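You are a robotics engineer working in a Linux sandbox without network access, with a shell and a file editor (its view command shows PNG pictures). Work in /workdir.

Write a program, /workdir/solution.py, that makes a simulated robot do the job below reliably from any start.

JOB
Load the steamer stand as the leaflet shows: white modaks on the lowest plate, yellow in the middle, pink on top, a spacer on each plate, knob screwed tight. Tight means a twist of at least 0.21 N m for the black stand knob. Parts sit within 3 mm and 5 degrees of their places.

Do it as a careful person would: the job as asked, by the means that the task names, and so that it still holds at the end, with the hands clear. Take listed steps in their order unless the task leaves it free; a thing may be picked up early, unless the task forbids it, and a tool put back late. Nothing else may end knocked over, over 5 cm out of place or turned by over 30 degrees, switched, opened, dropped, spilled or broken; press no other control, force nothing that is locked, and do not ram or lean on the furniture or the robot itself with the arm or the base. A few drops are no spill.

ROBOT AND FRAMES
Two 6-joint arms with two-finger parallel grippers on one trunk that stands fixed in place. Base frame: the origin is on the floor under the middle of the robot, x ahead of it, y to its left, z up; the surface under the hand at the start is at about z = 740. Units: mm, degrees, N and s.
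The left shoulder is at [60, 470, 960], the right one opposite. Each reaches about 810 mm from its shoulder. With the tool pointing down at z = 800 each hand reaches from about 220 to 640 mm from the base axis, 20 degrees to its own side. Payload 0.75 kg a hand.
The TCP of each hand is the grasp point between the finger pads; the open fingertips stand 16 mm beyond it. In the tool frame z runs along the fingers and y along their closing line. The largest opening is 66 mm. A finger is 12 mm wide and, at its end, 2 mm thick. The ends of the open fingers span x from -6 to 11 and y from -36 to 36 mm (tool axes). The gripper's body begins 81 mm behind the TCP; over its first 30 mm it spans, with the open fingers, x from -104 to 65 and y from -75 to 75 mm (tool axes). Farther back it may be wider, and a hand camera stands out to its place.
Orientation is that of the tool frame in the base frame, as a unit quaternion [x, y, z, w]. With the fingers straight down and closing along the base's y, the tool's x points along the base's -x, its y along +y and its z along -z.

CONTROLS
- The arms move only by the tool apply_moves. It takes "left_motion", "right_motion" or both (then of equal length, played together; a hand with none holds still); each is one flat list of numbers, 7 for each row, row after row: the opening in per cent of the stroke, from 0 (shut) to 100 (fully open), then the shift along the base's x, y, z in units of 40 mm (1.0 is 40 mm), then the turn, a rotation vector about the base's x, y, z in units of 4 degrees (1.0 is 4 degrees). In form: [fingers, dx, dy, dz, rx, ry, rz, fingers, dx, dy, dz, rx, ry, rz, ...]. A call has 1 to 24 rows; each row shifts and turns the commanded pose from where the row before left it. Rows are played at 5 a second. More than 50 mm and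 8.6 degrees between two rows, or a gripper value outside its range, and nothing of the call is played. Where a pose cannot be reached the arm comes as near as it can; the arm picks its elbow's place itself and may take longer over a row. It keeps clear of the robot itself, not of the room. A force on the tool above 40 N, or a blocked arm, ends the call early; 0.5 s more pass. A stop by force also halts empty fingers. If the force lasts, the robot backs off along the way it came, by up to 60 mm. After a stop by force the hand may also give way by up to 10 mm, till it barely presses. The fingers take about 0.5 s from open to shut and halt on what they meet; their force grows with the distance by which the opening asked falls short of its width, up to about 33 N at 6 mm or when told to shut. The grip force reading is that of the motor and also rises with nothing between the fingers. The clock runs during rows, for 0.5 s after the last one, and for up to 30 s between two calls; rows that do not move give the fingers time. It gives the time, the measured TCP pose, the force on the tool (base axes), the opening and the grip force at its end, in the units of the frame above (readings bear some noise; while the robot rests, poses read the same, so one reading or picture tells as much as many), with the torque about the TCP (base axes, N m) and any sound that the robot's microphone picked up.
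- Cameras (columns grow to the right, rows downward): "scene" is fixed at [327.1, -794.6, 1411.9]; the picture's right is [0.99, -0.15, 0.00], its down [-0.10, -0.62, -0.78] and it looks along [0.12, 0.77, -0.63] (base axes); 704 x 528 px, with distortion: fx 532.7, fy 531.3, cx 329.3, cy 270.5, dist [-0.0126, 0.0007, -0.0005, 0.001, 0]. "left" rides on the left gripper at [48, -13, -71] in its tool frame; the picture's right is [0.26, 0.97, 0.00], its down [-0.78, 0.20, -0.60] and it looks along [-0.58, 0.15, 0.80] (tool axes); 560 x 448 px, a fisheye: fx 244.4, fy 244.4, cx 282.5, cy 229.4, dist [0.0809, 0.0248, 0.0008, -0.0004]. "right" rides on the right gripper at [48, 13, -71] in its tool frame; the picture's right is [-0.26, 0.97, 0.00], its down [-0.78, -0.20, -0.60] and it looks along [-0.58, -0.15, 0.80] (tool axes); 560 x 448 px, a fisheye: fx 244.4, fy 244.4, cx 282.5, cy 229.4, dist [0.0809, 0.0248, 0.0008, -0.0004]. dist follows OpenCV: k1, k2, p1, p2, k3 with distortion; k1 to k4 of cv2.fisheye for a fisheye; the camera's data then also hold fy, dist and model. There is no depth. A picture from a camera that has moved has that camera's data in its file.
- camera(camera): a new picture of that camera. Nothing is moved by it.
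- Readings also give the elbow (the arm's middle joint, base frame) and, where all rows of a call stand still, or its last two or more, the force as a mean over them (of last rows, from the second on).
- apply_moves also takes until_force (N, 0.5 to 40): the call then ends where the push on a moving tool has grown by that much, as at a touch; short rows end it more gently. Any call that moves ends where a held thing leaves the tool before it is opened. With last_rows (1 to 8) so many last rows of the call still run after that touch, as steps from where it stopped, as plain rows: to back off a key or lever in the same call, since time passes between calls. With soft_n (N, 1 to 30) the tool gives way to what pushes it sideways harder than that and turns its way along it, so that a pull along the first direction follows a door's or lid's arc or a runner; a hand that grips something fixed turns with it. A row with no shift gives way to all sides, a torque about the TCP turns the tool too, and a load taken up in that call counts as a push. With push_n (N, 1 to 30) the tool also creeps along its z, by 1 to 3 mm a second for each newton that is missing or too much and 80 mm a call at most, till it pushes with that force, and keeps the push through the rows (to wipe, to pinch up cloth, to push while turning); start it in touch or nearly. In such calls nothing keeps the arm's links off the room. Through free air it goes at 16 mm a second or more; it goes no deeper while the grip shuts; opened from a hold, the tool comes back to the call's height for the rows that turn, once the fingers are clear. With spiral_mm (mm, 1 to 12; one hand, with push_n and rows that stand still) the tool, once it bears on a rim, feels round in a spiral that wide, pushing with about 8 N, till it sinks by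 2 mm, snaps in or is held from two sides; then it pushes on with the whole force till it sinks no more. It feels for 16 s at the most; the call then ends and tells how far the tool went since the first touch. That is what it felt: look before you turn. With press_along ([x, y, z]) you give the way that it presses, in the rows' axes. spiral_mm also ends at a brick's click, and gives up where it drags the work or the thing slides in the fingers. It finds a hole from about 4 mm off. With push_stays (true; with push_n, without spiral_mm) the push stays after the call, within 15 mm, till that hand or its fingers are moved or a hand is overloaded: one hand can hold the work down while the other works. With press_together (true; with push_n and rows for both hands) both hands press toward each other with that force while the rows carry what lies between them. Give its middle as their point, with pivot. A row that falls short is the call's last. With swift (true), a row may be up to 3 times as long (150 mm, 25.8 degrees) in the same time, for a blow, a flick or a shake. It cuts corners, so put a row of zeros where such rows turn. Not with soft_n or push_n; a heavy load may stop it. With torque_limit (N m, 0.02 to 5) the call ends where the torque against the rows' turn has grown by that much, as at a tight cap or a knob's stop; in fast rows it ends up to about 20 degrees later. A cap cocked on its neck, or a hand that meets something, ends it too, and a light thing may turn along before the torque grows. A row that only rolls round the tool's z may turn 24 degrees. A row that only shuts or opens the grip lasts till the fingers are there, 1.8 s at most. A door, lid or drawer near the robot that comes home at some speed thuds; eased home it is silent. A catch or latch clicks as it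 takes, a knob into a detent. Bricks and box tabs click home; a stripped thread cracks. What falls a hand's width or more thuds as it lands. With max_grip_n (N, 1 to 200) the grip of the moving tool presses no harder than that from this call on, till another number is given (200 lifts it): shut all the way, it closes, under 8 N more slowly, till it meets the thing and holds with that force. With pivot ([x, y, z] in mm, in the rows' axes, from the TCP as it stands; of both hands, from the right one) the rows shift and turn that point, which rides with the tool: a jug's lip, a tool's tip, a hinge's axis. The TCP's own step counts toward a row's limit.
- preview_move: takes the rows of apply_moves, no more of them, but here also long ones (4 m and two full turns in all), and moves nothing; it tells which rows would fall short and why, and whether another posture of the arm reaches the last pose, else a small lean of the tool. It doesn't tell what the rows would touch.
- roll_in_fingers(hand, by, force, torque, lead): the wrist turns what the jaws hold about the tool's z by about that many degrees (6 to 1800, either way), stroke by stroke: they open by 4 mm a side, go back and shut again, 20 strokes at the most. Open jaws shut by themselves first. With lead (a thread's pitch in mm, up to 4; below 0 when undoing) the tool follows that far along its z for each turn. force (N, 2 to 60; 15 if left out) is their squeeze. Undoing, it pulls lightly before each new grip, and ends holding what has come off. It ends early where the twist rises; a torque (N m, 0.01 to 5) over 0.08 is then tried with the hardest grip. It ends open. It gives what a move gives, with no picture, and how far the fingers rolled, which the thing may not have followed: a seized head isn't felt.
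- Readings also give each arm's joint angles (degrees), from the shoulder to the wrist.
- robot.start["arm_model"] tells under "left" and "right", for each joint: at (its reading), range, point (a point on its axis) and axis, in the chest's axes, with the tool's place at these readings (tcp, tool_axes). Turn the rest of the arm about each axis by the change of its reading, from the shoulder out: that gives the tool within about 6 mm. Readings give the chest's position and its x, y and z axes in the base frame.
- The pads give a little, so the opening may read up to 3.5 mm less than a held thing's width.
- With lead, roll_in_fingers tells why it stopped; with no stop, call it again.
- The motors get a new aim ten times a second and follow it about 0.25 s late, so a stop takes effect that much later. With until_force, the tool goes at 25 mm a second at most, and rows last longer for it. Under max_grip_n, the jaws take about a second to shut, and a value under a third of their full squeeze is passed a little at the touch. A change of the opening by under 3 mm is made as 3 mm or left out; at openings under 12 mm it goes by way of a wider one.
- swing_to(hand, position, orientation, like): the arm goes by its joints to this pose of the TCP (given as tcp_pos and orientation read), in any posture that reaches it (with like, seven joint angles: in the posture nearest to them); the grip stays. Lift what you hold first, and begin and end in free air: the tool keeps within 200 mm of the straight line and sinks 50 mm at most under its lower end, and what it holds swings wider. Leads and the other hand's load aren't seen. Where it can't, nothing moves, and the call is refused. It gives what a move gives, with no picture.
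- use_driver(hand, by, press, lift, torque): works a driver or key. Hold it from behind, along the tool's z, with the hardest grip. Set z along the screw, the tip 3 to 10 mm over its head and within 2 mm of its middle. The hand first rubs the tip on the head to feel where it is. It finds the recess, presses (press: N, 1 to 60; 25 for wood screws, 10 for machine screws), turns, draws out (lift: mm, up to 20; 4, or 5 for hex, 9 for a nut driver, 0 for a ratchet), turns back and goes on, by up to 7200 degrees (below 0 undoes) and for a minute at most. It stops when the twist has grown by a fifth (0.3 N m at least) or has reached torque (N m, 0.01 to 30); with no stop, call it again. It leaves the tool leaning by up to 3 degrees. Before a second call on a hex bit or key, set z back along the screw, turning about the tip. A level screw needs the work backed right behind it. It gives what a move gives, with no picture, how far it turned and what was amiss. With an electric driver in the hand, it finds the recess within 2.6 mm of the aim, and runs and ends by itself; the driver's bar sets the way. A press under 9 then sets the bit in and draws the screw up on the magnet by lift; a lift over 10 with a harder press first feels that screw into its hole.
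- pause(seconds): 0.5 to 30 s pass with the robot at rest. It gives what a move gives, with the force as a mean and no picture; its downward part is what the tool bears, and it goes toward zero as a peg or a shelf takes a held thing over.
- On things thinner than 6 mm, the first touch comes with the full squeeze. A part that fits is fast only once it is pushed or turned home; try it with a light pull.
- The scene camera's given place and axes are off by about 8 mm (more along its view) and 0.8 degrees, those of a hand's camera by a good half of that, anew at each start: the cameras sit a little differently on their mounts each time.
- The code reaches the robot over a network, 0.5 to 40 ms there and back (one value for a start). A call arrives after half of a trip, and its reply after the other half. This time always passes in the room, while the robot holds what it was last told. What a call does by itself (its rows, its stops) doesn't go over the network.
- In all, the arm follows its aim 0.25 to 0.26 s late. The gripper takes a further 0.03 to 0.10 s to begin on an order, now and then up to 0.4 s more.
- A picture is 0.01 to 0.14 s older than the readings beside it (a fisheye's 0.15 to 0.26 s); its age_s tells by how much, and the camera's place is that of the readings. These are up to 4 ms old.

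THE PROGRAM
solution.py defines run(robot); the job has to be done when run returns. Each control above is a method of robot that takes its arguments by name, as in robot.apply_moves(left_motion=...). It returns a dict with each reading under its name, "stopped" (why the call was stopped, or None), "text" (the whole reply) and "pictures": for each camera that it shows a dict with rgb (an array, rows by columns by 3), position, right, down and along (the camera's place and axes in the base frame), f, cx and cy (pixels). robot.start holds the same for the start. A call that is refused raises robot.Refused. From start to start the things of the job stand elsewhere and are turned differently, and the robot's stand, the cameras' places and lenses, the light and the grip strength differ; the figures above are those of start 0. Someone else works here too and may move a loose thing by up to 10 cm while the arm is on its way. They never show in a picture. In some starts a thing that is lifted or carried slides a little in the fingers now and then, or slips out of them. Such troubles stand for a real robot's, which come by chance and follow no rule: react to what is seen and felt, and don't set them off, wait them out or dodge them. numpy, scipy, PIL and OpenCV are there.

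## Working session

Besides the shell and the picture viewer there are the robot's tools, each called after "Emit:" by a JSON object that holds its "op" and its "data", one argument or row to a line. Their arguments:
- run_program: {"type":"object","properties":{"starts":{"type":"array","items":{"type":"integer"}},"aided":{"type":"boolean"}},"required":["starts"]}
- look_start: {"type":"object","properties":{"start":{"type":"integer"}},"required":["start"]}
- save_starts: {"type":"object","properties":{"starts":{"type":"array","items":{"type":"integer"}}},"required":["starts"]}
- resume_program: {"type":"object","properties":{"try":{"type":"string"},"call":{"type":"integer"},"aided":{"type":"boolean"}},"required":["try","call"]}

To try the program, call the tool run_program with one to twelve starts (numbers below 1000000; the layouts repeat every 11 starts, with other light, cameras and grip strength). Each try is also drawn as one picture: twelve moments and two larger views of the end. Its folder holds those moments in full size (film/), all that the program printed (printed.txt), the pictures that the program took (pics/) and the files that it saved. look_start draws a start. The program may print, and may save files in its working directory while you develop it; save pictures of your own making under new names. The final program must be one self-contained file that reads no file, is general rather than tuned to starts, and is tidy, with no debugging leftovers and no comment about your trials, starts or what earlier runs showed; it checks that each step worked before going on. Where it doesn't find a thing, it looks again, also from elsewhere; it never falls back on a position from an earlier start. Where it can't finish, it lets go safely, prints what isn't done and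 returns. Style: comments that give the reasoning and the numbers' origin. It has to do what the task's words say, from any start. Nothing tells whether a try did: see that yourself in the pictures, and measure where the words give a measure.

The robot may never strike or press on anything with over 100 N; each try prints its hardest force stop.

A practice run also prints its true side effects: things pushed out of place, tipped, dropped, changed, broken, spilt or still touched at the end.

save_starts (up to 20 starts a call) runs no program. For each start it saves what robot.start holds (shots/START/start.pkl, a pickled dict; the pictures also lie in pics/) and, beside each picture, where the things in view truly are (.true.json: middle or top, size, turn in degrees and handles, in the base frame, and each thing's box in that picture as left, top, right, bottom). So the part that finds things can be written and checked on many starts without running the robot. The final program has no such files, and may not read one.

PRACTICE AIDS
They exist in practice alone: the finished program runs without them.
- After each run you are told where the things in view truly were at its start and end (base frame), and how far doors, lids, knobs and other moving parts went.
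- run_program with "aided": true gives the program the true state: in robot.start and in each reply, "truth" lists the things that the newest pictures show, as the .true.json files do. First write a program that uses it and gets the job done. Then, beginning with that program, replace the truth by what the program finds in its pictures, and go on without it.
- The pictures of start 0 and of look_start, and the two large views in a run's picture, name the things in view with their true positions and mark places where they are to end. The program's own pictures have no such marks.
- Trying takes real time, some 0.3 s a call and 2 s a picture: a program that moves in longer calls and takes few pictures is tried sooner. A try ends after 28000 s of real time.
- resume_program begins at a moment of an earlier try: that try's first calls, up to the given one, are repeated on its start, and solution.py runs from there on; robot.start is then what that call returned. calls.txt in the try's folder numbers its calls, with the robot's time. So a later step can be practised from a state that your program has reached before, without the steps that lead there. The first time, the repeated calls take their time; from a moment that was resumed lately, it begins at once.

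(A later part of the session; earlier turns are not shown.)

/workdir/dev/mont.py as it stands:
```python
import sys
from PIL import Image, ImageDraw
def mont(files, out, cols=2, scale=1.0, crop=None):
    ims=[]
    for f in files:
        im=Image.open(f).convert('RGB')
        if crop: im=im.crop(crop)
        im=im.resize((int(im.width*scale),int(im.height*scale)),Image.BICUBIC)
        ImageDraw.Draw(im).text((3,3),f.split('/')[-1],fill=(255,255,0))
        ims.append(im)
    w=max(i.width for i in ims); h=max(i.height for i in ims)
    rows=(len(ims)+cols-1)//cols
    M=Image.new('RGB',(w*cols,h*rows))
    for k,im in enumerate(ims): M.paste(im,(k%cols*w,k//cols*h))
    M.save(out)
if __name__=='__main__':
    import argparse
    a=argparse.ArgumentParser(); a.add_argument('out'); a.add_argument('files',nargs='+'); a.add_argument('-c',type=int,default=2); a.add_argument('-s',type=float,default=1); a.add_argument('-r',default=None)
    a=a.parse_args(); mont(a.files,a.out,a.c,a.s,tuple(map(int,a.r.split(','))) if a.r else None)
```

```bash
cd /workdir/runs && sed -n 1,26p 047_start308/trace.txt | cut -c1-190; echo; sed -n 1,14p 047_start307/trace.txt | cut -c1-190; sed -n 55,78p 047_start307/calls.txt | cut -c1-220; cat 047_start307/printed.txt | cut -c1-250 | head -30
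```

```text
[64 167s] map plate 3 [673. 385.] [431. 153.] [688. 138.]
[64 167s] map stand 1 [550. -56.]
[64 167s] map spacer 3 [499. 399.] [297. 223.] [363. 286.]
[64 167s] map knob 1 [523. 335.]
[64 167s] map white modak 4 [ 347. -297.] [ 391. -432.] [ 575. -296.] [ 553. -229.]
[64 167s] map yellow modak 4 [ 459. -410.] [ 507. -319.] [ 597. -365.] [ 484. -249.]
[64 167s] map pink modak 4 [ 437. -342.] [ 369. -364.] [ 528. -387.] [ 416. -272.]
[64 167s] map fallen spacer 0
[64 167s] chi [0.3 0.5 0.8 1.1] 3 [True, True] [ 1.1  0.1 -0.1 -0.9  3.7  1.8  3.9  0.5 -1.1  0.1 -0.1  7.4  3.4 -4.5 -0.  -0.1 -0.2] [ 0.5 -0.1  0.4  0.9 -3.3 -0.4 -3.9 -0.5 -0.1 -0.  -0.1 
[64 167s] CHECKPOINT 1 MB 339 cpu 42
[64 167s] thread plate 
[64 167s] bring_stand
[67 190s]    sight<bring_stand stand [547.7 -57.1 740.8] lean 0.4 d [-1.9 -1.1  0.8 -0.2  0.3  2. ] seen 1.00 share 0.81 fill 1.00 
[70 199s]    shut 7.6 31.1 q [ 30.  51.  76.  74.  34. -99.]
[83 233s] locate_rod h-120 t52
[86 239s]    rod -6.71 at -44
[88 242s]    rod -6.29 at -26
[90 245s]    rod -4.20 at -7
[90 245s]  -> locate_rod [313.3 -15.9 740. ]
[90 245s] take left plate [430.8 152.9 740. ] h13 t52
[94 255s]    sight<take plate [430.3 151.9 739.7] lean 0.2 d [-0.5 -1.  -0.3 -0.2 -0.  -0.1] holes 18 
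[97 261s]    settle True 2 [ 0.3 -0.7  0.1 -0.  -0.   0.5]
[98 261s]    sight<take plate [430.  151.9 739.9] lean 0.2 d [-0.3 -0.   0.2  0.   0.1  0.1] holes 10 
[99 264s]    shut 21.4 30.8 q [ -60.   43.  104.   82.   45. -139.]
[101 266s]    check_hold<take plate [429.6 153.1 787.2] lean 0.1 d [ 0.1  0.1  0.   0.  -0.1 -0.1] holes 8 hold [16.8  0.1 15.6] 
[103 277s] enter left  h-120 t52

[56 143s] map plate 3 [678. 413.] [456. 201.] [686. 175.]
[56 143s] map stand 1 [392. -26.]
[56 143s] map spacer 3 [309. 205.] [477. 432.] [503. 382.]
[56 143s] map knob 1 [450. 341.]
[56 143s] map white modak 4 [ 468. -364.] [ 681. -284.] [ 463. -220.] [ 679. -213.]
[56 143s] map yellow modak 4 [ 685. -356.] [ 607. -215.] [ 540. -360.] [ 610. -287.]
[56 143s] map pink modak 4 [ 465. -291.] [ 535. -217.] [ 538. -289.] [ 612. -358.]
[56 143s] map fallen spacer 0
[56 143s] chi [0.3 0.7 1.1 1.6] 3 [True, True] [ 0.7 -0.2  0.3 -0.4  1.5 -0.5  2.   0.1 -0.7  0.1  0.   6.1 -3.3 -6.5 -0.   0.2 -0.2] [-0.2 -0.1 -0.   2.1 -2.  -0.2 -2.  -0.1  0.3  0.   0.1 
[56 143s] CHECKPOINT 1 MB 309 cpu 38
[56 143s] thread plate 
[56 143s] bring_stand
[59 166s]    sight<bring_stand stand [391.6 -25.7 740.6] lean 0.1 d [-0.4 -0.1  0.6  0.   0.1  3.2] seen 0.98 share 0.89 fill 1.00 
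[62 176s]    shut 7.6 32.7 q [-42.  55.  67. -61.  58. 110.]
55 142.4 s apply_moves
56 143.1 s swing_to
57 160.6 s apply_moves
58 165.6 s apply_moves
59 166.0 s camera
60 171.2 s apply_moves
61 174.0 s apply_moves
62 175.7 s apply_moves
63 179.6 s apply_moves
64 182.6 s apply_moves
65 185.3 s apply_moves
66 188.1 s apply_moves
67 190.8 s apply_moves
68 193.7 s apply_moves
69 195.1 s apply_moves
70 196.4 s apply_moves
71 199.0 s apply_moves
72 204.3 s apply_moves
73 205.5 s apply_moves
74 206.2 s swing_to
75 211.6 s apply_moves
76 212.8 s apply_moves
77 213.2 s camera
78 215.6 s apply_moves
85 the rod is not where it was
```

```bash
cd /workdir/runs/047_start308 && ls pics | head -80 | tr '\n' ' '; cat printed.txt | cut -c1-250 | head
```

```text
000_left.json 000_left.png 000_right.json 000_right.png 000_scene.json 000_scene.png 009_left.json 009_left.png 011_left.json 011_left.png 014_left.json 014_left.png 016_left.json 016_left.png 019_left.json 019_left.png 023_right.json 023_right.png 025_right.json 025_right.png 028_right.json 028_right.png 030_right.json 030_right.png 033_right.json 033_right.png 039_left.json 039_left.png 042_left.json 042_left.png 045_left.json 045_left.png 049_left.json 049_left.png 054_left.json 054_left.png 058_left.json 058_left.png 061_left.json 061_left.png 068_right.json 068_right.png 070_right.json 070_right.png 074_right.json 074_right.png 078_right.json 078_right.png 082_right.json 082_right.png 090_right.json 090_right.png 113_left.json 113_left.png 115_left.json 115_left.png 117_left.json 117_left.png 122_left.json 122_left.png 126_left.json 126_left.png 130_left.json 130_left.png 133_left.json 133_left.png 139_left.json 139_left.png 149_left.json 149_left.png 156_left.json 156_left.png 163_left.json 163_left.png 176_left.json 176_left.png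 184_left.json 184_left.png 195_left.json 195_left.png 167 the plate is not in the fingers as it should be
675 the pink modak is not where it was
```

```bash
cd /workdir && cat src/c_view.py
```

```text
# ------------------------------------------------------------------ pictures

def blur(image, sigma):
    return cv2.GaussianBlur(image, (0, 0), sigma)


def ramp(x, nought, one):
    return np.clip((x - nought) / (one - nought), 0, 1)


def tints(rgb):
    """log(R/G) and log(B/G), which light and shade leave alone."""
    return (np.log((rgb[..., k] + 4) / (rgb[..., 1] + 4)) for k in (0, 2))


def sample(image, uv):
    return map_coordinates(image, [uv[..., 1], uv[..., 0]], order=1, mode='nearest')


def pixels(image, uv):
    """Like sample, for a grid of places and any number of channels."""
    return cv2.remap(image, uv.astype(np.float32), None, cv2.INTER_LINEAR, borderMode=cv2.BORDER_REPLICATE)


def white_balance(view):
    """The gains that rid a camera of its colour cast and of being dim or bright. The bluest part of
    the table ahead of it is bare, and is given the colour that it has for an average camera."""
    places = np.array([[x, view.p[1] + y, TABLE] for x in range(280, 680, 8) for y in range(-240, 240, 8)])
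    rgb = pixels(blur(view.rgb, 1.5), view.project(places[view.shows(places)])[None])[0]
    red, blue = tints(rgb)
    return np.array([111., 134., 151.]) / np.median(rgb[blue - red > np.percentile(blue - red, 80) - .08], 0)


def peak_offset(before, peak, after):
    """Where between three samples the parabola through them has its top."""
    return np.clip(.5 * (before - after) / np.minimum(before - 2 * peak + after, -1e-9), -.5, .5)


class View:
    """A fisheye picture of a hand camera, with the joint readings at which it was taken."""

    def __init__(self, picture, build, q, opening):
        self.build, self.q, self.opening = build, q, opening
        self.rgb = (picture['rgb'] * build.balance).astype(np.float32)
        self.gray = self.rgb.mean(2)
        self.focal = np.array([picture['f'], picture['fy']])
        self.centre = np.array([picture['cx'], picture['cy']])
        self.dist = np.array(picture['dist'])
        self.place()

    def place(self):
        self.p, self.R = self.build.camera(self.q)[:2]

    def colours(self):
        """For each colour a map from 0 to 1. They go by the tints, which are for the table -.17 and
        .11, leaf -.4 and -1, white and steel 0 and -.12, yellow .25 and -1.4, pink .65 and .2, brass
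        .15 and -.8. Where the red is burnt out, there is more of it than the picture shows."""
        rgb = blur(self.rgb, .7)
        red, blue = tints(rgb)
        red += ramp(rgb[..., 0] / self.build.balance[0], 235, 250) * np.maximum(.2 - red, 0)
        table = ramp(blue - red, 0, .2) * ramp(rgb[..., 2], 30, 50)
        light = rgb.max(2) / float(np.median(np.r_[rgb[..., 2][table > .9], np.full(3000, 140)]))
        brass = ramp(red, -.2, .03) * ramp(blue, -.2, -.55)
        return {'table': table,
                'leaf': ramp(red, -.1, -.3) * ramp(blue, -.25, -.7),
                'white': (ramp(red, -.3, -.06) * ramp(red, .45, .2) * ramp(red - blue, -.15, .08)
                          * ramp(blue, -.85, -.5) * ramp(light, .4, .6)),
                'yellow': ramp(red, -.2, .05) * ramp(blue, -.4, -1),
                'pink': ramp(red, .15, .38) * ramp(blue, -.7, -.3),
                'brass': brass,
                'black': ramp(light, .85, .5) * ramp(blue, -.55, -.25) * (1 - table * ramp(light, .3, .55))}

    def ground(self, kind):
        """What a loose part stands on: the table, or for a modak the tray's leaf as well."""
        return self.colours['table'] + (kind in MODAKS) * self.colours['leaf']

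    def project(self, X):
        X = (X - self.p) @ self.R
        r = np.hypot(X[..., 0], X[..., 1]) + 1e-9
        angle = np.arctan2(r, X[..., 2])
        radius = angle * np.polyval([*self.dist[::-1], 1], np.minimum(angle, 1.6) ** 2)
        return X[..., :2] * (radius / r)[..., None] * self.focal + self.centre

    def edge(self, points, along, out):
        """Pixels of points on an edge, and the edge's normals in the picture on the side of out."""
        uv = self.project(points)
        normal = unit((self.project(points + .1 * along) - uv)[:, ::-1] * [1, -1])
        return uv, normal * np.sign(((self.project(points + .1 * out) - uv) * normal).sum(1))[:, None]

    def shows(self, points):
        """Whether points lie in the lens's circle and are not behind a finger."""
        uv, (p, R), eye = self.project(points), self.build.tool(self.q), self.build.lens()[0]
        rays = (points - p) @ R - eye
        steps = np.minimum(np.arange(16, 125, 2.), norm(rays)[..., None] - 2)
        x, y, z = np.moveaxis(eye + unit(rays)[..., None, :] * steps[..., None], -1, 0)
        y, back = np.abs(y) - self.opening / 2, 16 - z
        wedge = (back > -1) & (y < 4 + .42 * back) & (x > -3.5 - .35 * back) & (x < 10 + .17 * back)
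        knuckle = (y < 28) & (np.hypot(x - 11.5, back - 70) < 17.5)
        hidden = ((wedge | knuckle) & (y > .1 * back - .7) | (back > 95) & (x < 22)).any(-1)
        return (~hidden & np.all((uv > 4) & (uv < np.array(self.gray.shape[::-1]) - 5), -1)
                & (norm((uv - self.centre) / self.focal) < 1.12))

    def warp(self, image, points):
        return cv2.remap(image, self.project(points).astype(np.float32), None, cv2.INTER_LINEAR)

    def plan(self, image, xs, ys, z):
        """The image as seen from straight above, if all in it lay at height z."""
        return self.warp(image, np.stack([*np.meshgrid(xs, ys), np.full((len(ys), len(xs)), z)], -1))


def find_edges(cue, uv, outward, reach):
    """Looks along each normal for the steepest fall of the cue, or in a colour picture for the
    steepest change; gives the places and the falls."""
    s = np.arange(-reach - 1.5, reach + 1.6, .5)
    profile = pixels(cue, uv[:, None] + outward[:, None] * s[:, None])
    fall = profile[:, :-4] - profile[:, 4:]
    fall = norm(fall) if fall.ndim == 3 else fall
    i, k = np.arange(len(uv)), 1 + (fall[:, 1:-1] * (1 - .3 * (s[3:-3] / reach) ** 2)).argmax(1)
    offset = s[k + 2] + .5 * peak_offset(fall[i, k - 1], fall[i, k], fall[i, k + 1])
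    is_peak = (fall[i, k] >= fall[i, k - 1]) & (fall[i, k] >= fall[i, k + 1])
    return uv + outward * offset[:, None], fall[i, k] * is_peak


def peaks(score, least, width):
    """Row and column of each local top of a map, the highest first."""
    found = np.argwhere((score > least) & (score == cv2.dilate(score, np.ones((width, width)))))
    return found[np.argsort(-score[tuple(found.T)])]


class Fit:
    """A thing's pose as one view shows it, kept in the camera's frame. good tells which of the
    matches agree with it."""

    def __init__(self, view, p, R, covariance, good):
        self.view, self.good, self.doubt = view, good, 1.
        self.local_p, self.local_R = (p - view.p) @ view.R, view.R.T @ R
        axes = np.kron(np.eye(2), view.R)
        self.covariance = axes.T @ covariance @ axes

    def pose(self):
        self.view.place()
        return self.view.p + self.view.R @ self.local_p, self.view.R @ self.local_R

    def in_tool(self):
        lens_p, lens_R = self.view.build.lens()
        return lens_p + lens_R @ self.local_p, lens_R @ self.local_R

    def scatter(self):
        """The pose's covariance in the room's axes."""
        axes = np.kron(np.eye(2), self.view.R)
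        return axes @ self.covariance @ axes.T


def spread(*deviations, axes=np.eye(3)):
    """The covariance of a pose: mm along and degrees about the given axes."""
    axes = np.kron(np.eye(2), axes)
    return axes @ np.diag(np.square(deviations, dtype=float)) @ axes.T


def align(view, p, R, prior, match, reaches, swell=1e-3, shift=0.):
    """Shifts and turns a model till it lies on the picture.

    match(p, R, reach) gives model points, for each a direction in the picture, the pixel where
    it was found and that pixel's uncertainty. prior is the covariance of the given pose. Blur
    may swell or shrink a whole outline by about swell pixels; that is fitted too, lest it pass
    for a change of distance. The search begins at the given pose plus shift.
    """
    p0, R0, prior, grown = p, R, np.linalg.inv(block_diag(prior, swell ** 2)), 0.
    p = p + shift
    for reach in reaches:
        points, direction, found, sigma = match(p, R, reach)
        if len(points) < 8:
            return None
        for _ in range(3):
            arms = points @ R.T
            uv = view.project(p + arms)
            slope = np.column_stack([((view.project(p + arms + .01 * e) - uv) * direction).sum(1) / .01
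                                     for e in np.eye(3)])
            J = np.column_stack([slope, np.cross(arms, slope) * DEG, np.ones(len(uv))]) / sigma[:, None]
            gap = ((found - uv) * direction).sum(1) - grown
            weight = 1 / (1 + (gap / np.maximum(1.5 * sigma, reach / 3)) ** 2)
            information = J.T @ (J * weight[:, None]) + prior
            step = np.linalg.solve(information, J.T @ (weight * gap / sigma)
                                   + prior @ np.r_[p0 - p, rotvec(R0 @ R.T), -grown])
            p, R, grown = p + step[:3], turn(step[3:6]) @ R, grown + step[6]
    return Fit(view, p, R, np.linalg.inv(information)[:6, :6], np.abs(gap) < 2 * sigma)


# ------------------------------------------------------------------- fingers
# Three edges of the finger on the +y side, with the jaws shut, as triangulated from pictures at
# several openings: first point, last point and a direction that leads into the finger.

FINGER_EDGES = np.array([[[8.6, 3.9, 13], [13.5, 13.6, -10], [-1, 0, 0]],
                         [[-2.9, .7, 13], [-11, 3, -10], [.3, 1, 0]],
                         [[0, .45, 16], [6, .45, 16], [0, 1, -.5]]])


def fit_fingers(views):
    """The tool's pose in its own camera. In the mean of several pictures the dark fingers stand
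    out against a room that averages to grey."""
    view, gray = views[-1], blur(np.mean([view.gray for view in views], 0), .5)
    share = np.linspace(0, 1, 14)[:, None, None]
    first, last, inward = FINGER_EDGES.transpose(1, 0, 2)
    points, along, inward = (np.vstack([part, part * [1, -1, 1]]) for part in (
        (first + share * (last - first) + [0, view.opening / 2, 0]).reshape(-1, 3),
        np.tile(unit(last - first), (len(share), 1)), np.tile(inward, (len(share), 1))))

    def match(p, R, reach):
        uv, outward = view.edge(points @ R.T + p, along @ R.T, -inward @ R.T)
        found, fall = find_edges(-gray, uv, outward, reach)
        ok = fall > 12
        return points[ok], outward[ok], found[ok], np.full(ok.sum(), .4)

    view.place()
    p, R = view.build.tool(view.q)
    outward = view.edge(points @ R.T + p, along @ R.T, -inward @ R.T)[1]
    shifts = np.array(list(itertools.product(np.arange(-14, 14.1, 1.75), repeat=3)))
    uv = view.project(points @ R.T + p + shifts[:, None])
    contrast = np.minimum(sample(gray, uv + 3 * outward) - sample(gray, uv - 3 * outward), 50).mean(1)
    fit = align(view, p + shifts[contrast.argmax()], R, spread(8, 8, 8, .5, .5, .5), match, (5, 3, 2, 1.5))
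    return fit if fit and fit.good.sum() > .6 * len(points) else None


# --------------------------------------------------------------------- parts
# Every part is round about its own z, with its origin in the middle of its underside. Outlines
# are (radius, height) pairs, measured in close pictures; steps are the columns that cover it.

class Kind:
    def __init__(self, name, colour, outline, steps, floor=TABLE, rough=.15):
        self.name, self.colour, self.steps, self.floor, self.rough = name, colour, steps, floor, rough
        self.radius, self.height = np.max(outline, 0)
        self.middle = UP * self.height / 2
        self.cloud = np.vstack([ring(r, z, 48) for r, z in outline])
        self.underside = np.vstack([ring(r, 0, int(r / 2) + 1) for r in np.arange(self.radius, 0, -12)])


ROD_RADIUS, ROD_TOP, BOSS_TOP, TRAY_FLOOR = 4., TABLE + 200, TABLE + 30, TABLE + 5
MODAK_OUTLINE = [(12.5, 0), (15, 2), (17, 5), (18.4, 9), (18.8, 14), (18.2, 19), (16.5, 23.5), (1.2, 40)]
MODAKS = [Kind(colour + ' modak', colour, MODAK_OUTLINE, [(20, 23), (13, 32), (6, 40)], TRAY_FLOOR, .4)
          for colour in ('white', 'yellow', 'pink')]
PLATE = Kind('plate', 'leaf', [(81, 0), (81, 7), (10.5, 20)], [(81, 8), (11, 20)])
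SPACER = Kind('spacer', 'brass', [(11, 0), (11, 32)], [(11, 32)])
KNOB = Kind('knob', 'black', [(16, 0), (16.4, 2), (16.4, 21), (16, 23.9), (14, 26)], [(17, 26)])
STAND = Kind('stand', 'white', [(69.5, 7.5)], [(70, 15), (18, 30), (ROD_RADIUS, 200)])
FALLEN = Kind('fallen spacer', 'brass', [(16, 0), (16, 22)], [(20, 22)])   # on its side, along its own x
FALLEN.cloud = (SPACER.cloud - SPACER.middle) @ ry(90) + FALLEN.middle
KINDS = [PLATE, STAND, SPACER, KNOB, *MODAKS, FALLEN]

# That outline is a modak's mean one. Eleven ridges stand out of it, here at every 2 mm of height.
RIDGE_HEIGHTS = np.arange(3, 39, 2.)
RIDGE_RADII = np.array([18.2, 19.4, 19.9, 20.1, 20.2, 20.2, 20.1, 19.8, 19.2, 18.3, 17.1, 15.5, 13.6, 11.3, 8.9,
                        6.6, 4.9, 3.4])
RIDGES = np.array([ring(r, z, 11) for r, z in zip(RIDGE_RADII, RIDGE_HEIGHTS)])

# A plate's x runs through one of its four leaf-lined cups; between them lie rows of steam holes.
PLATE_FACE, CUP_RADIUS, CUP_RIM = 4., 21.9, 3.2
CUPS = ring(50., PLATE_FACE, 4)
HOLES = np.array([r * toward(45 + 90 * k + side) + PLATE_FACE * UP for k in range(4)
                  for r, side in ((28, 0), (40, 0), (52, 0), (72, 0), (64, 6.875), (64, -6.875))])


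def silhouette(view, kind, p, R, n=64):
    """Points round a part's outline (its own frame), their pixels and outward normals. In a flat
    view the top of a spacer or knob is a glaring sliver; the near rim of its side then shows best."""
    cloud, eye = kind.cloud, (view.p - p) @ R
    near_rim = kind in (SPACER, KNOB) and eye[2] - kind.height < .25 * norm(eye[:2])
    if near_rim:
        cloud = cloud[norm(cloud[:, :2]) > kind.radius - 1]
    rays = cloud - eye
    ahead = unit(rays.mean(0))
    flat = rays @ np.linalg.svd(ahead[None])[2][1:].T / (rays @ ahead)[:, None]
    loop = cv2.convexHull(flat.astype(np.float32), returnPoints=False)[:, 0]
    loop = np.r_[loop, loop[0]]
    length = np.r_[0, np.cumsum(norm(np.diff(flat[loop], axis=0)))]
    if near_rim:
        back = unit(at_height(eye, 0))
        cloud = cloud - 2 * np.outer(np.minimum(cloud @ back, 0) * (cloud[:, 2] > kind.middle[2]), back)
    points, onward = (np.column_stack([np.interp((np.arange(n) + shift) / n * length[-1], length, c)
                                       for c in cloud[loop].T]) for shift in (.5, .7))
    return points, *view.edge(points @ R.T + p, (onward - points) @ R.T, (points - kind.middle) @ R.T)


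def trial_shifts(prior, reach, pitch):
    """A grid in the plane in which a thing's place is least known."""
    t = np.linspace(-reach, reach, 2 * int(reach / pitch) + 1)
    return np.array(list(itertools.product(t, t))) @ np.linalg.eigh(prior[:3, :3])[1][:, 1:].T


def rate(fit, kind):
    """Notes on a fit: seen, how much of the outline is in view; free, how much of that has bare
    ground outside; fill, how much inside has the right colour. The shade under the robot's base
    leaves no colours to judge by."""
    view, (p, R) = fit.view, fit.pose()
    points, uv, outward = silhouette(view, kind, p, R)
    outer = points @ R.T + p
    inner = np.vstack([kind.middle + (points - kind.middle) * k for k in (.4, .8)]) @ R.T + p
    step = 2.5 + 2 * view.focal[0] / norm(p - view.p)

    def mean(image, uv, points):
        return np.average(sample(image, uv), weights=view.shows(points) * (points[:, 0] > TRUNK_FRONT) + 1e-6)

    fit.seen = view.shows(outer).mean()
    fit.free = mean(view.ground(kind), uv + outward * step, outer)
    fit.fill = mean(view.colours[kind.colour], view.project(inner), inner)


def fit_solid(view, kind, p, R, prior, reach):
    """Fits a part's outline, which may be reach mm off. It is first tried as a whole all round,
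    so that no stray edge catches it. share is how much of it fits."""
    cue, scale = view.colours[kind.colour], view.focal[0] / norm(p + R @ kind.middle - view.p)
    sigma = .45 + kind.rough * scale
    points, _, outward = silhouette(view, kind, p, R)
    shown = view.shows(points @ R.T + p)
    if shown.sum() < 8:
        return None
    shifts = trial_shifts(prior, reach, 1.2 / max(scale, 1))
    uv, step = view.project(points[shown] @ R.T + p + shifts[:, None]), outward[shown] * (1 + sigma)
    inside, outside = (pixels(view.rgb, uv + way * step) for way in (-1, 1))
    own, beyond = (pixels(cue, uv + 1.5 * way * step) for way in (-1, 1))
    contrast = np.minimum(norm(np.log((inside + 10) / (outside + 10))) / .5, 1)
    score = (own * contrast + (own - beyond) / 2).mean(1) - .05 * (norm(shifts) / reach) ** 2

    def match(p, R, reach):
        points, uv, outward = silhouette(view, kind, p, R)
        found, fall = find_edges(view.rgb, uv, outward, reach)
        ok = view.shows(points @ R.T + p) & (fall > 12) & (sample(cue, found - (2.5 + scale) * outward) > .4)
        return points[ok], outward[ok], found[ok], np.full(ok.sum(), sigma)

    fit = align(view, p, R, prior, match, np.array([2.5, 2, 1.5, 1]) + sigma, .3 + sigma / 2, shifts[score.argmax()])
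    if fit:
        rate(fit, kind)
        fit.share = fit.good.sum() / max(fit.seen * len(points), 1)
    return fit


def fit_modak(view, kind, p, R, prior, reach, squeeze):
    """Fits a modak's ridges in a close view, to about 0.2 mm. They are first tried at all turns
    and places within reach mm. squeeze is the matrix by which the fingers deform it."""
    scale, shade = view.focal[0] / norm(p + kind.middle - view.p), np.log(blur(view.rgb, .6) + 10)
    points, along = RIDGES.reshape(-1, 3), unit(np.gradient(RIDGES, axis=0)).reshape(-1, 3)

    def ridges(p, R):
        # A ridge shows where the ray to the camera misses the body, whose pleats are a fifth deep.
        A = squeeze @ R
        rays = unit(np.linalg.solve(A, view.p - p) - points)[:, None] * np.arange(1.5, 36, 1.5)[:, None]
        x, y, z = np.moveaxis(points[:, None] + rays, -1, 0)
        body = np.interp(z, RIDGE_HEIGHTS, RIDGE_RADII, 0, 0) * (1 - .2 * np.abs(np.sin(5.5 * np.arctan2(y, x))))
        ok = (np.hypot(x, y) > body).all(1) & view.shows(points @ A.T + p)
        return points[ok] @ A.T @ R, *view.edge(points[ok] @ A.T + p, along[ok] @ A.T, UP + np.cross(UP, points[ok]))

    shifts, trials = trial_shifts(prior, reach, .6), []
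    for turned in (R @ rz(360 / 11 * k / 12) for k in range(12)):
        shown, _, normal = ridges(p, turned)
        if len(shown) < 25:
            return None
        uv, step = view.project(shown @ turned.T + p + shifts[:, None]), normal * max(1, scale / 2)
        contrast = np.sqrt(np.minimum(norm(pixels(shade, uv + step) - pixels(shade, uv - step)), .5))
        own = np.maximum(*(pixels(view.colours[kind.colour], uv + 1.5 * way * step) for way in (-1, 1)))
        score = (contrast * (.5 + own / 2)).mean(1)
        trials.append((score.max(), turned, shifts[score.argmax()]))
    _, turned, shift = max(trials, key=lambda trial: trial[0])

    def match(p, R, reach):
        shown, uv, normal = ridges(p, R)
        found, fall = find_edges(shade, uv, normal, reach)
        ok = fall > .04
        return shown[ok], normal[ok], found[ok], np.hypot(.25 + .08 * scale, .04 / fall[ok])

    fit = align(view, p, turned, prior, match, (2.5, 2, 1.5, 1.5), shift=shift)
    if fit:
        rate(fit, kind)
        fit.share = fit.good.sum() / max(len(ridges(*fit.pose())[0]), 1)
    return fit


def spots(view, kind, around, radius, pitch=2.5):
    """Places where a patch of the part's colour and size stands free."""
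    size, z = kind.radius + kind.height / 5, kind.floor + kind.height / 2
    t = np.arange(-int(size / pitch) - 5, int(size / pitch) + 6) * pitch
    r = np.hypot(t, t[:, None])
    disc, rim = r < .9 * kind.radius, (r > size + 2) & (r < size + 12)
    xs, ys = (np.arange(c - radius - t[-1], c + radius + t[-1], pitch) for c in around[:2])
    score = cv2.filter2D(view.plan(view.colours[kind.colour], xs, ys, z), -1,
                         (disc / disc.sum() - rim / rim.sum()).astype(np.float32))
    places = [np.array([xs[i], ys[j], kind.floor]) for j, i in peaks(score, .4, len(t) // 2)]
    return [p for p in places if norm(p[:2] - around[:2]) < radius and view.shows(p + kind.middle)]


def plate_candidates(view, around, radius, heights, pitch=4.):
    """Places where four green spots stand round a bare middle: the fourth harmonic of the green
    on a ring finds them at any turn, and its phase is that turn."""
    X, Y = np.meshgrid(*[np.arange(-92, 93, pitch)] * 2)
    r, a = np.hypot(X, Y), np.arctan2(Y, X)
    cups = norm(np.stack([X, Y], -1)[:, :, None] - CUPS[:, :2]).min(-1) < CUP_RADIUS
    band, bare = (r > 30) & (r < 70), (r < 24) | (r > 78) & (r < 92)
    wave = band * np.exp(4j * a) / np.sum(cups * band * np.cos(4 * a))
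    xs, ys = (np.arange(c - radius - 92, c + radius + 93, pitch) for c in around[:2])
    found, best = [], []
    for z in heights:
        plan = view.plan(view.colours['leaf'], xs, ys, z + PLATE_FACE + CUP_RIM)
        real, imaginary, stray = (cv2.filter2D(plan, -1, kernel.astype(np.float32))
                                  for kernel in (wave.real, wave.imag, bare / bare.sum()))
        score = np.hypot(real, imaginary) - 2 * stray
        found += [(score[j, i], np.array([xs[i], ys[j], z]), rz(bearing([real[j, i], imaginary[j, i]]) / 4))
                  for j, i in peaks(score, .4, 21)]
    for _, p, R in sorted(found, key=lambda item: -item[0]):
        if norm(p[:2] - around[:2]) < radius and all(
                norm(unit(p - view.p) - unit(other - view.p)) * norm(p - view.p) > 40 for other, _ in best):
            best.append((p, R))
    return best


def open_holes(view, p, R):
    """The holes that a view can show: not too flat, and not behind the hub or a cup's ring."""
    rays = unit((view.p - p) @ R - HOLES)
    way = HOLES + rays / np.maximum(rays[:, 2:], .01) * np.arange(1., 17)[:, None, None]
    ring_gap, hub_gap = norm(way[:3, :, None, :2] - CUPS[:, :2]).min((0, 2)), norm(way[..., :2]).min(0)
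    return HOLES[(rays[:, 2] > .15) & (ring_gap > CUP_RADIUS + 2) & (hub_gap > 11) & view.shows(HOLES @ R.T + p)]


def find_holes(view, p, R, reach):
    """Each hole is sought in a patch of the plate's own plane, where it is a dark 3 mm spot from
    any side, up to reach pixels or half as many mm off. Gives the holes found, their pixels and
    the uncertainty of these."""
    t = np.arange(-7, 7.1, .5)
    patch = np.stack([*np.meshgrid(t, t), np.zeros((len(t), len(t)))], -1)
    holes = open_holes(view, p, R)
    if not len(holes):
        return []
    uv = view.project((holes[:, None, None] + patch) @ R.T + p)
    gray = cv2.remap(view.gray, uv.reshape(-1, len(t), 2).astype(np.float32), None,
                     cv2.INTER_CUBIC).reshape(uv.shape[:3])
    fine, wide = (np.exp(-.5 * ((t[:, None] - t) / sigma) ** 2) for sigma in (1., 2.2))
    fine, wide = (G @ gray @ G.T / np.outer(G.sum(1), G.sum(1)) for G in (fine, wide))
    darks, mid, found = (wide - fine) / (wide + 10), len(t) // 2, []
    for hole, dark, shade, at in zip(holes, darks, gray, uv):
        near = (norm(at - at[mid, mid]) < reach + .5) & (norm(patch) < 4) | (norm(patch) < reach / 2)
        j, i = np.unravel_index(np.where(near, dark, -1).argmax(), dark.shape)
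        around = shade[np.abs(norm(patch - patch[j, i]) - 3.2) < .3]
        if (dark[j, i] >= max(.012, dark[j - 1:j + 2, i - 1:i + 2].max())
                and around.min() > max(min(.6 * around.max(), 1.25 * shade[j, i]), 20)):
            shift = .5 * np.array([peak_offset(*dark[j, i - 1:i + 2]), peak_offset(*dark[j - 1:j + 2, i]), 0])
            size = norm(at[mid, mid + 1] - at[mid, mid]) + norm(at[mid + 1, mid] - at[mid, mid])
            found.append((hole, view.project(R @ (hole + patch[j, i] + shift) + p),
                          np.hypot(.12 + .004 / dark[j, i], .1 * size)))
    return found


def fit_plate(view, p, R, prior, reach=10., by_cups=True):
    """The cups' outlines, which may be reach pixels off, bring the model close; the holes, found
    to 0.2 px, make it exact. holes counts those that fit. In a flat view the steel rings mirror
    the leaves and mislead; from a good guess the holes alone then do better."""
    green, radial = view.colours['leaf'], np.tile(ring(1, 0, 36), (4, 1))
    rims, holes = np.repeat(CUPS, 36, 0) + CUP_RIM * UP + CUP_RADIUS * radial, []

    def match(p, R, reach):
        uv, outward = view.edge(rims @ R.T + p, np.cross(UP, radial) @ R.T, radial @ R.T)
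        found, fall = find_edges(green, uv, outward, reach)
        ok = (view.shows(rims @ R.T + p) & (fall > .15) & (sample(green, found - 2 * outward) > .5)
              & (sample(view.gray, found + 2.5 * outward) > 40) & (by_cups or reach < 4))
        holes[:] = find_holes(view, p, R, reach) if reach < 4 or not by_cups else []
        blurred = .4 + .4 * view.focal[0] / norm(rims[ok] @ R.T + p - view.p)
        points = [rims[ok]] + [[hole, hole] for hole, _, _ in holes]
        direction = [outward[ok]] + [np.eye(2)] * len(holes)
        found = [found[ok]] + [[spot, spot] for _, spot, _ in holes]
        sigma = [blurred * (1 if by_cups and len(holes) < 5 else 5)] + [[s, s] for _, _, s in holes]
        return np.vstack(points), np.vstack(direction), np.vstack(found), np.concatenate(sigma)

    fit = align(view, p, R, prior, match, (reach, max(reach * .6, 4), max(reach * .3, 4), 3.5, 2.5, 2, 1.5))
    if fit:
        fit.holes = fit.good[len(fit.good) - 2 * len(holes):].reshape(-1, 2).all(1).sum()
    return fit


def seek_plate(view, p, R, reach=30):
    """The pose within reach mm and degrees at which a plate's holes lie on the darkest spots.
    This finds a plate again whose cups are covered."""
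    t = np.arange(-reach - 75, reach + 75.1, .5)
    gray = view.plan(view.gray, p[0] + t, p[1] + t, p[2] + PLATE_FACE)
    fine, wide = blur(gray, 2), blur(gray, 4.4)
    dark, n, trials = np.clip((wide - fine) / (wide + 10), 0, .03), 4 * reach + 1, []
    for swing in range(-reach, reach + 1):
        score = sum(dark[j:j + n, i:i + n] for i, j in np.rint(2 * (HOLES @ R.T @ rz(-swing) + 75)[:, :2]).astype(int))
        trials.append((score.max(), swing, *np.unravel_index(score.argmax(), score.shape)))
    _, swing, j, i = max(trials)
    return p + [i / 2 - reach, j / 2 - reach, 0], rz(swing) @ R


def fit_resting(view, kind, p):
    """The best fit of a part that rests near p, or None. A fallen spacer may point any way."""
    headings, play = (range(0, 180, 20), 15) if kind is FALLEN else ([0], .1)
    fits = [fit_solid(view, kind, p, rz(heading), spread(10, 10, 1, .1, .1, play), 14) for heading in headings]
    return max(filter(None, fits), key=lambda fit: fit.share, default=None)


def detect(view, kind, radius=400.):
    """Fits of all parts of a kind that stand free within radius of the place under the camera."""
    if kind is PLATE:
        fits = [fit_plate(view, p, R, spread(20, 20, 2, 1, 1, 10))
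                for p, R in plate_candidates(view, view.p, radius, [TABLE])]
        return [fit for fit in fits if fit and fit.holes >= 8]
    fits = [fit_resting(view, kind, p) for p in spots(view, kind, view.p, radius)]
    # The least seen, share, free and fill. The tray's rim may border on half of a modak.
    least = (.7, .5, .55, .75) if kind in MODAKS else (.6, .27, .7, .9 if kind is STAND else .65)
    return [fit for fit in fits if fit and np.all(np.array([fit.seen, fit.share, fit.free, fit.fill]) > least)]


def sight_post(view, p, radius, low, high, reach=10., pitch=.2):
    """Shifts p sideways, by up to reach mm, to where the axis of an upright cylinder shows; or
    None. The rod's chrome takes any colour, so it is told by two long edges its width apart."""
    across = np.cross(UP, unit(at_height(p - view.p, 0)))
    s, width = np.arange(-reach - radius, reach + radius, pitch), round(2 * radius / pitch)
    axis = at_height(p, 0) + np.arange(low, high, .7)[:, None] * UP
    rows = axis[view.shows(axis + (radius + 2) * across) & view.shows(axis - (radius + 2) * across)]
    if len(rows) < 8:
        return None
    strip = cv2.GaussianBlur(view.warp(view.rgb, rows[:, None] + s[:, None] * across), (0, 0), 1.2, sigmaY=3)
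    edges = np.sqrt(norm(np.gradient(strip, axis=1))).mean(0) ** 2
    score = np.sqrt(edges[:-width] * edges[width:])
    k = 1 + score[1:-1].argmax()
    if score[k] < 1.3 * score[np.abs(np.arange(len(score)) - k) > 1.5 / pitch].max(initial=0):
        return None
    return p + across * (s[k] + radius + pitch * peak_offset(*score[k - 1:k + 2]))
```

```bash
cd /workdir/runs/047_start308 && python3 ../../dev/mont.py /workdir/v/m308.png -c 3 -s .9 pics/113_left.png pics/115_left.png pics/117_left.png pics/133_left.png pics/139_left.png pics/149_left.png; ls pics | grep png | sed -n 38,70p | tr '\n' ' '
```

```text
176_left.png 184_left.png 195_left.png 203_left.png 204_scene.png 213_left.png 218_left.png 220_left.png 222_left.png 224_left.png 229_left.png 232_left.png 234_left.png 241_left.png 255_left.png 257_left.png 259_left.png 263_left.png 267_left.png 270_left.png 273_left.png 279_left.png 282_left.png 287_left.png 289_left.png 291_left.png 293_left.png 296_left.png 300_left.png 303_left.png 305_left.png 313_left.png 316_left.png 
```

View /workdir/v/m308.png

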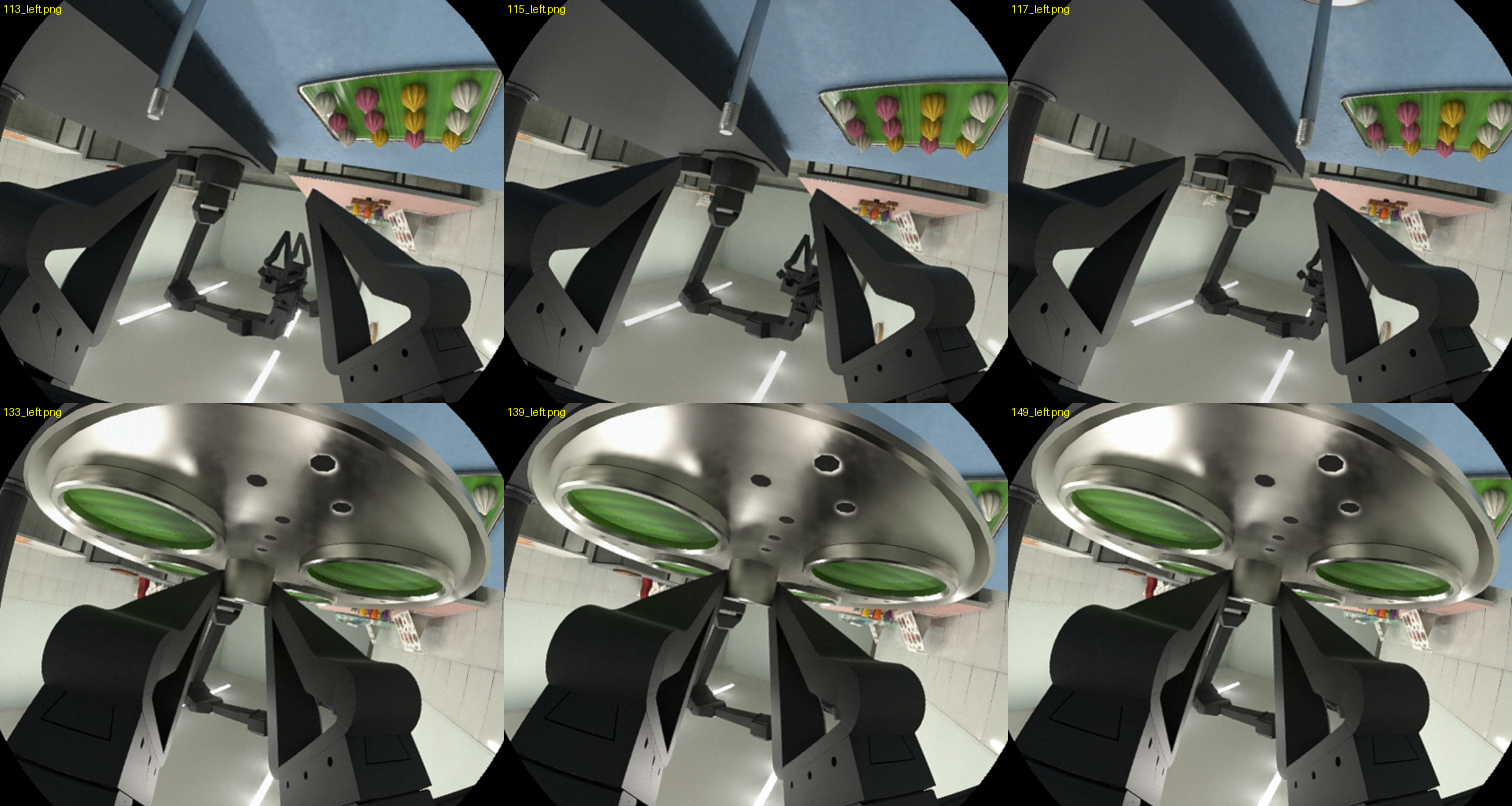

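```bash
cd /workdir && ls dev && cat dev/z_dev.py && cat dev/e9.py
```

```text
arm0.py
ba.pkl
bal.pkl
box1.py
cal1.py
cal1.txt
cal2.py
cal6.pkl
cal8.pkl
calx0.pkl
calx6.pkl
calx8.pkl
cam.py
camstats.pkl
cand.pkl
e1.py
e10.py
e11.py
e2.py
e3.py
e4.py
e5.py
e6.py
e7.py
e8.py
e9.py
ed.py
ev.pkl
f1.py
final_a.py
final_b.py
flat.py
geo1.py
grip1.py
jlib.py
kin.py
knob.py
layouts.py
lib.py
lib_033.py
lib_040.py
lib_old.py
mc.pkl
mc2.pkl
mkstate.py
mont.py
plate0.py
prof.pkl
reg.py
ridge.py
sag1.py
sag2.py
sag3.py
show.py
solid.py
src_final_a
st9.py
summ.sh
t1.py
t10.py
t11.py
t12.py
t13.py
t14.py
t15.py
t16.py
t17.py
t18.py
t19.py
t2.py
t20.py
t21.py
t22.py
t23.py
t24.py
t25.py
t26.py
t27.py
t28.py
t29.py
t3.py
t30.py
t31.py
t32.py
t33.py
t34.py
t35.py
t36.py
t37.py
t38.py
t39.py
t4.py
t40.py
t41.py
t42.py
t43.py
t44.py
t45.py
t46.py
t47.py
t48.py
t49.py
t5.py
t50.py
t51.py
t52.py
t53.py
t54.py
t55.py
t56.py
t6.py
t60.py
t61.py
t62.py
t63.py
t64.py
t65.py
t66.py
t67.py
t68.py
t69.py
t7.py
t70.py
t8.py
t9.py
u1.py
u2.py
u3.py
u4.py
u5.py
u6.py
u7.py
u8.py
util.py
xlib.py
xp.py
z_dev.py


# ================================================================= development only
import resource, pickle, base64, sys, time, traceback, zlib
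np.set_printoptions(precision=1, suppress=True, linewidth=220)
class Dev:
    moves = []
    log, calls, clock, truth, gauge, job, fits = [], 0, 0, [], None, None, []
class Proxy:
    def __init__(s, r): s.r, s.start, s.Refused = r, r.start, r.Refused
    def __getattr__(s, name):
        def call(**k):
            Dev.calls += 1
            rep = getattr(s.r, name)(**k); Dev.clock = rep.get('clock', Dev.clock); Dev.last = rep
            if 'truth' in rep: t = rep['truth']; Dev.truth = t if isinstance(t, list) else sum(t.values(), [])
            extra = [l for l in rep['text'].split('\n') if l.strip() and not l.startswith(('left', 'right', 'chest', 'clock', 'truth'))]
            if name != 'camera' and extra: say('  !!', name, [l[:200] for l in extra[:6]])
            return rep
        return call
TRACE = open('trace.txt', 'w')
def say(*a): print(f'[{Dev.calls} {Dev.clock:.0f}s]', *a, file=TRACE, flush=True)
def caller(n=2):
    f = sys._getframe(n); out = []
    while f and len(out) < 2:
        if f.f_code.co_name not in ('wrapped', '<listcomp>', 'refit_'): out.append(f.f_code.co_name)
        f = f.f_back
    return '<'.join(out)
def true_near(kind, p):
    if Dev.gauge is None or not Dev.truth: return ''
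    w = 'foot' if kind is STAND else kind.name
    T = [(rz(Dev.gauge[0]) @ np.array(t['centre'], float) + Dev.gauge[1] - UP * t['size'][2] / 2, t) for t in Dev.truth if w in t['name']]
    if not T: return ''
    c, t = min(T, key=lambda ct: norm(ct[0] - p)); return f'| est-true {p - c} tilt {t.get("tilt")}'
_look = Arm.look
def look(s):
    v = _look(s); v.n = Dev.calls; pic = dict(Dev.last['pictures'][s.side]); pic['rgb'] = None
    Dev.log.append(dict(n=v.n, tag=caller(), side=s.side, pic=pic, q=s.q.copy(), opening=s.opening, build=dict(s.build.__dict__, x=s.build.x.copy()), truth=Dev.truth)); return v
Arm.look = look
_Survey = Survey
def Survey(b):
    Dev.survey = _Survey(b); return Dev.survey
_refit = refit
def refit_(view, kind, p, R, prior, reach, *a):
    f = _refit(view, kind, p, R, prior, reach, *a); Dev.fits.append((view.n, kind.name, p, R, prior, reach, caller()))
    if not f: say('  ', caller(), kind.name, 'NO FIT', p, true_near(kind, p)); return f
    q, Q = f.pose(); d = np.r_[q - p, rotvec(Q @ R.T)]
    say('  ', caller(), kind.name, q, 'lean %.1f' % lean(Q), 'd', d, f'holes {f.holes}' if kind is PLATE else f'seen {f.seen:.2f} share {f.share:.2f} fill {f.fill:.2f}', *(['hold', f.in_tool()[0]] if 'hold' in caller() else []), true_near(kind, q)); return f
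refit = refit_
_settle = Arm.settle
def settle(s, p, R, tolerance=(.7, 1.5, 1., 2.), point=np.zeros(3), tries=8):
    n = Dev.calls; ok = _settle(s, p, R, tolerance, point, tries); say('   settle', ok, Dev.calls - n, s.miss(p, R, point)); return ok
Arm.settle = settle
_sink = Arm.sink
def sink(s, d, *a):
    z = s.pose()[0]; _sink(s, d, *a); say('   sink %.1f' % d, *a, s.pose()[0] - z, 'F', s.reply[s.side + '_contact_force'])
Arm.sink = sink
_roll = Arm.roll
def roll(s, to, pace, *a, **k):
    r = _roll(s, to, pace, *a, **k); say('   roll %.0f' % to, '%.1f' % s.q[5], s.pose()[0], 'M', s.reply[s.side + '_moment'][2], '%.2f' % r, s.opening); return r
Arm.roll = roll
_follow = Arm.follow
def follow(s, path, free=True, **k):
    q0, bias = s.q.copy(), s.bias.copy(); _follow(s, path, free, **k); Dev.moves.append((Dev.calls, s.side, caller(), free, q0, np.array(path[-2:]), len(path), s.q.copy(), bias, s.payload))
Arm.follow = follow
_fingers = Arm.fingers
def fingers(s, width, *a, **k):
    w = _fingers(s, width, *a, **k)
    if width < 34: say('   shut', w, s.reply[s.side + '_gripper_force'], 'q', s.q.round())
    return w
Arm.fingers = fingers
_sight_rod = Job.sight_rod
def sight_rod(s, view):
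    p = s.all(STAND)[0].p; r = _sight_rod(s, view); ac = np.cross(UP, unit(at_height(p - view.p, 0))); say('   rod', None if r is None else '%.2f at %.0f' % ((r - p) @ ac, bearing(ac))); return r
Job.sight_rod = sight_rod
def true_cup(thing):
    try:
        W = lambda t: rz(Dev.gauge[0]) @ np.array(t['centre'], float) + Dev.gauge[1]
        m = min((t for t in Dev.truth if 'modak' in t['name']), key=lambda t: norm(W(t) - thing.p - 20 * UP)); P = min((t for t in Dev.truth if 'plate' in t['name']), key=lambda t: norm(W(t) - thing.p))
        d = (np.array(m['centre'], float) - P['centre']) @ rz(bearing(Dev.job.top_plate().R[:, 0]) + wrap(P['yaw'] + 45 - bearing(Dev.job.top_plate().R[:, 0]), 90)); d = d - [0, 0, 10]
        return f"TRUE {min(d - CUPS, key=norm)} tilt {m['tilt']}"
    except Exception as e: return ''
def traced(name):
    f = getattr(Job, name)
    def wrapped(s, *a, **k):
        say(name, *[getattr(x, 'name', None) or getattr(x, 'side', None) or (f'{x.kind.name} {x.p}' if isinstance(x, Thing) else ('h%.0f t%.0f' % (bearing(np.cross(x[:, 1], UP)), 180 - lean(x)) if np.shape(x) == (3, 3) else '')) for x in a])
        r = f(s, *a, **k)
        if isinstance(r, (np.ndarray, float)): say(' ->', name, r)
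        if name in ('carry_modak', 'check_modak'): P = s.top_plate(); say(' -> placed', min((a[0].p - P.p) @ P.R - CUPS, key=norm), a[0].checked, true_cup(a[0]))
        return r
    setattr(Job, name, wrapped)
for name in 'draw_in enter bring_stand thread fill carry_modak take set_aside locate_rod search set_knob tighten knob_height recover check_modak'.split():
    if hasattr(Job, name): traced(name)
def show_map(job):
    for kind in KINDS: say('map', kind.name, len(job.all(kind)), *[t.p[:2].round() for t in job.all(kind)])
def set_gauge(job, truth):
    M = np.array([t.p[:2] for t in job.all(PLATE)]); P = [t['centre'] for t in truth if 'plate' in t['name']]
    if len(M) < 2 or not P: return
    T = np.array([min(P, key=lambda c: norm(m - c[:2]))[:2] for m in M], float); a, b = T - T.mean(0), M - M.mean(0)
    ang = np.degrees(np.arctan2((a[:, 0] * b[:, 1] - a[:, 1] * b[:, 0]).sum(), (a * b).sum())); Dev.gauge = (ang, np.r_[M.mean(0), 0] - rz(ang) @ np.r_[T.mean(0), 0]); say('gauge %.2f' % ang, Dev.gauge[1])
def checkpoint(job, step):
    pack = lambda t: t and (t.kind.name, t.p, t.R)
    st = dict(bare=job.bare > .5, step=step, calls=Dev.calls, gauge=Dev.gauge, loose=[pack(t) for t in job.loose], loaded=[pack(t) for t in job.loaded],
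              arms=[dict({k: v for k, v in a.__dict__.items() if k not in ('robot', 'reply', 'build', 'held', 'origin')}, build=a.build.__dict__, held=pack(a.held)) for a in job.arms])
    open(f'state_{step}.py', 'w').write('STATE = %r\n' % base64.b64encode(pickle.dumps(st))); say('CHECKPOINT', step, 'MB', resource.getrusage(0).ru_maxrss // 1024, 'cpu %.0f' % time.process_time()); dev_save()
def restore(robot, text):
    st = pickle.loads(base64.b64decode(text)); K = {k.name: k for k in KINDS}; un = lambda t: t and Thing(K[t[0]], t[1], t[2])
    job = Job.__new__(Job); job.robot = robot; job.whim, job.dice = 0., np.random.default_rng(0); job.loose, job.loaded, job.bare, job.arms = [un(t) for t in st['loose']], [un(t) for t in st['loaded']], st['bare'].astype(np.float32), []
    Dev.calls, Dev.gauge = st['calls'], st['gauge']; rep = robot.start if 'left_opening' in robot.start and 'left_joint angles' in robot.start else robot.pause(seconds=.5)
    for d in st['arms']:
        a = Arm.__new__(Arm); a.__dict__.update(d); a.robot = robot; a.build = Build.__new__(Build); a.build.__dict__.update(d['build']); a.held = un(d['held']); a.adrift = d.get('adrift', False); a.note(rep); job.arms.append(a)
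    job.left, job.right = job.arms; return job, st['step']
def dev_save(): pickle.dump(dict(log=Dev.log, fits=Dev.fits, moves=Dev.moves), open('log.pkl', 'wb'))
def run(robot):
    robot = Proxy(robot); job, first = restore(robot, STATE) if robot.start['clock'] > 1 else (Job(robot), 0); Dev.job = job
    def logged(step):
        def f(*a):
            try: return step(*a)
            except Trouble as e: say('TROUBLE', e); print(Dev.calls, str(e)[:70]); robot.camera(camera='scene'); dev_save(); raise
        return f
    job.recover = logged(job.recover)
    try:
        for k, (name, step, *a) in list(enumerate(job.steps()))[first:LAST]:
            job.attempt(logged(step), *a)
            if k == 0:
                show_map(job); set_gauge(job, sum((e['truth'] for e in Dev.log), []))
                S = Dev.survey; say('chi', np.percentile([f.chi for L in S.views.values() for m, f in L], [50, 75, 90, 100]), len(S.marks), [a.build in S.fingers for a in job.arms], *[a.build.x for a in job.arms]); del S, Dev.survey
            checkpoint(job, k + 1)
    except Exception: traceback.print_exc(file=TRACE); print('FAILED', traceback.format_exc().split('\n')[-2]); robot.camera(camera='scene')
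    finally: dev_save(); TRACE.flush()
LAST = 99
```

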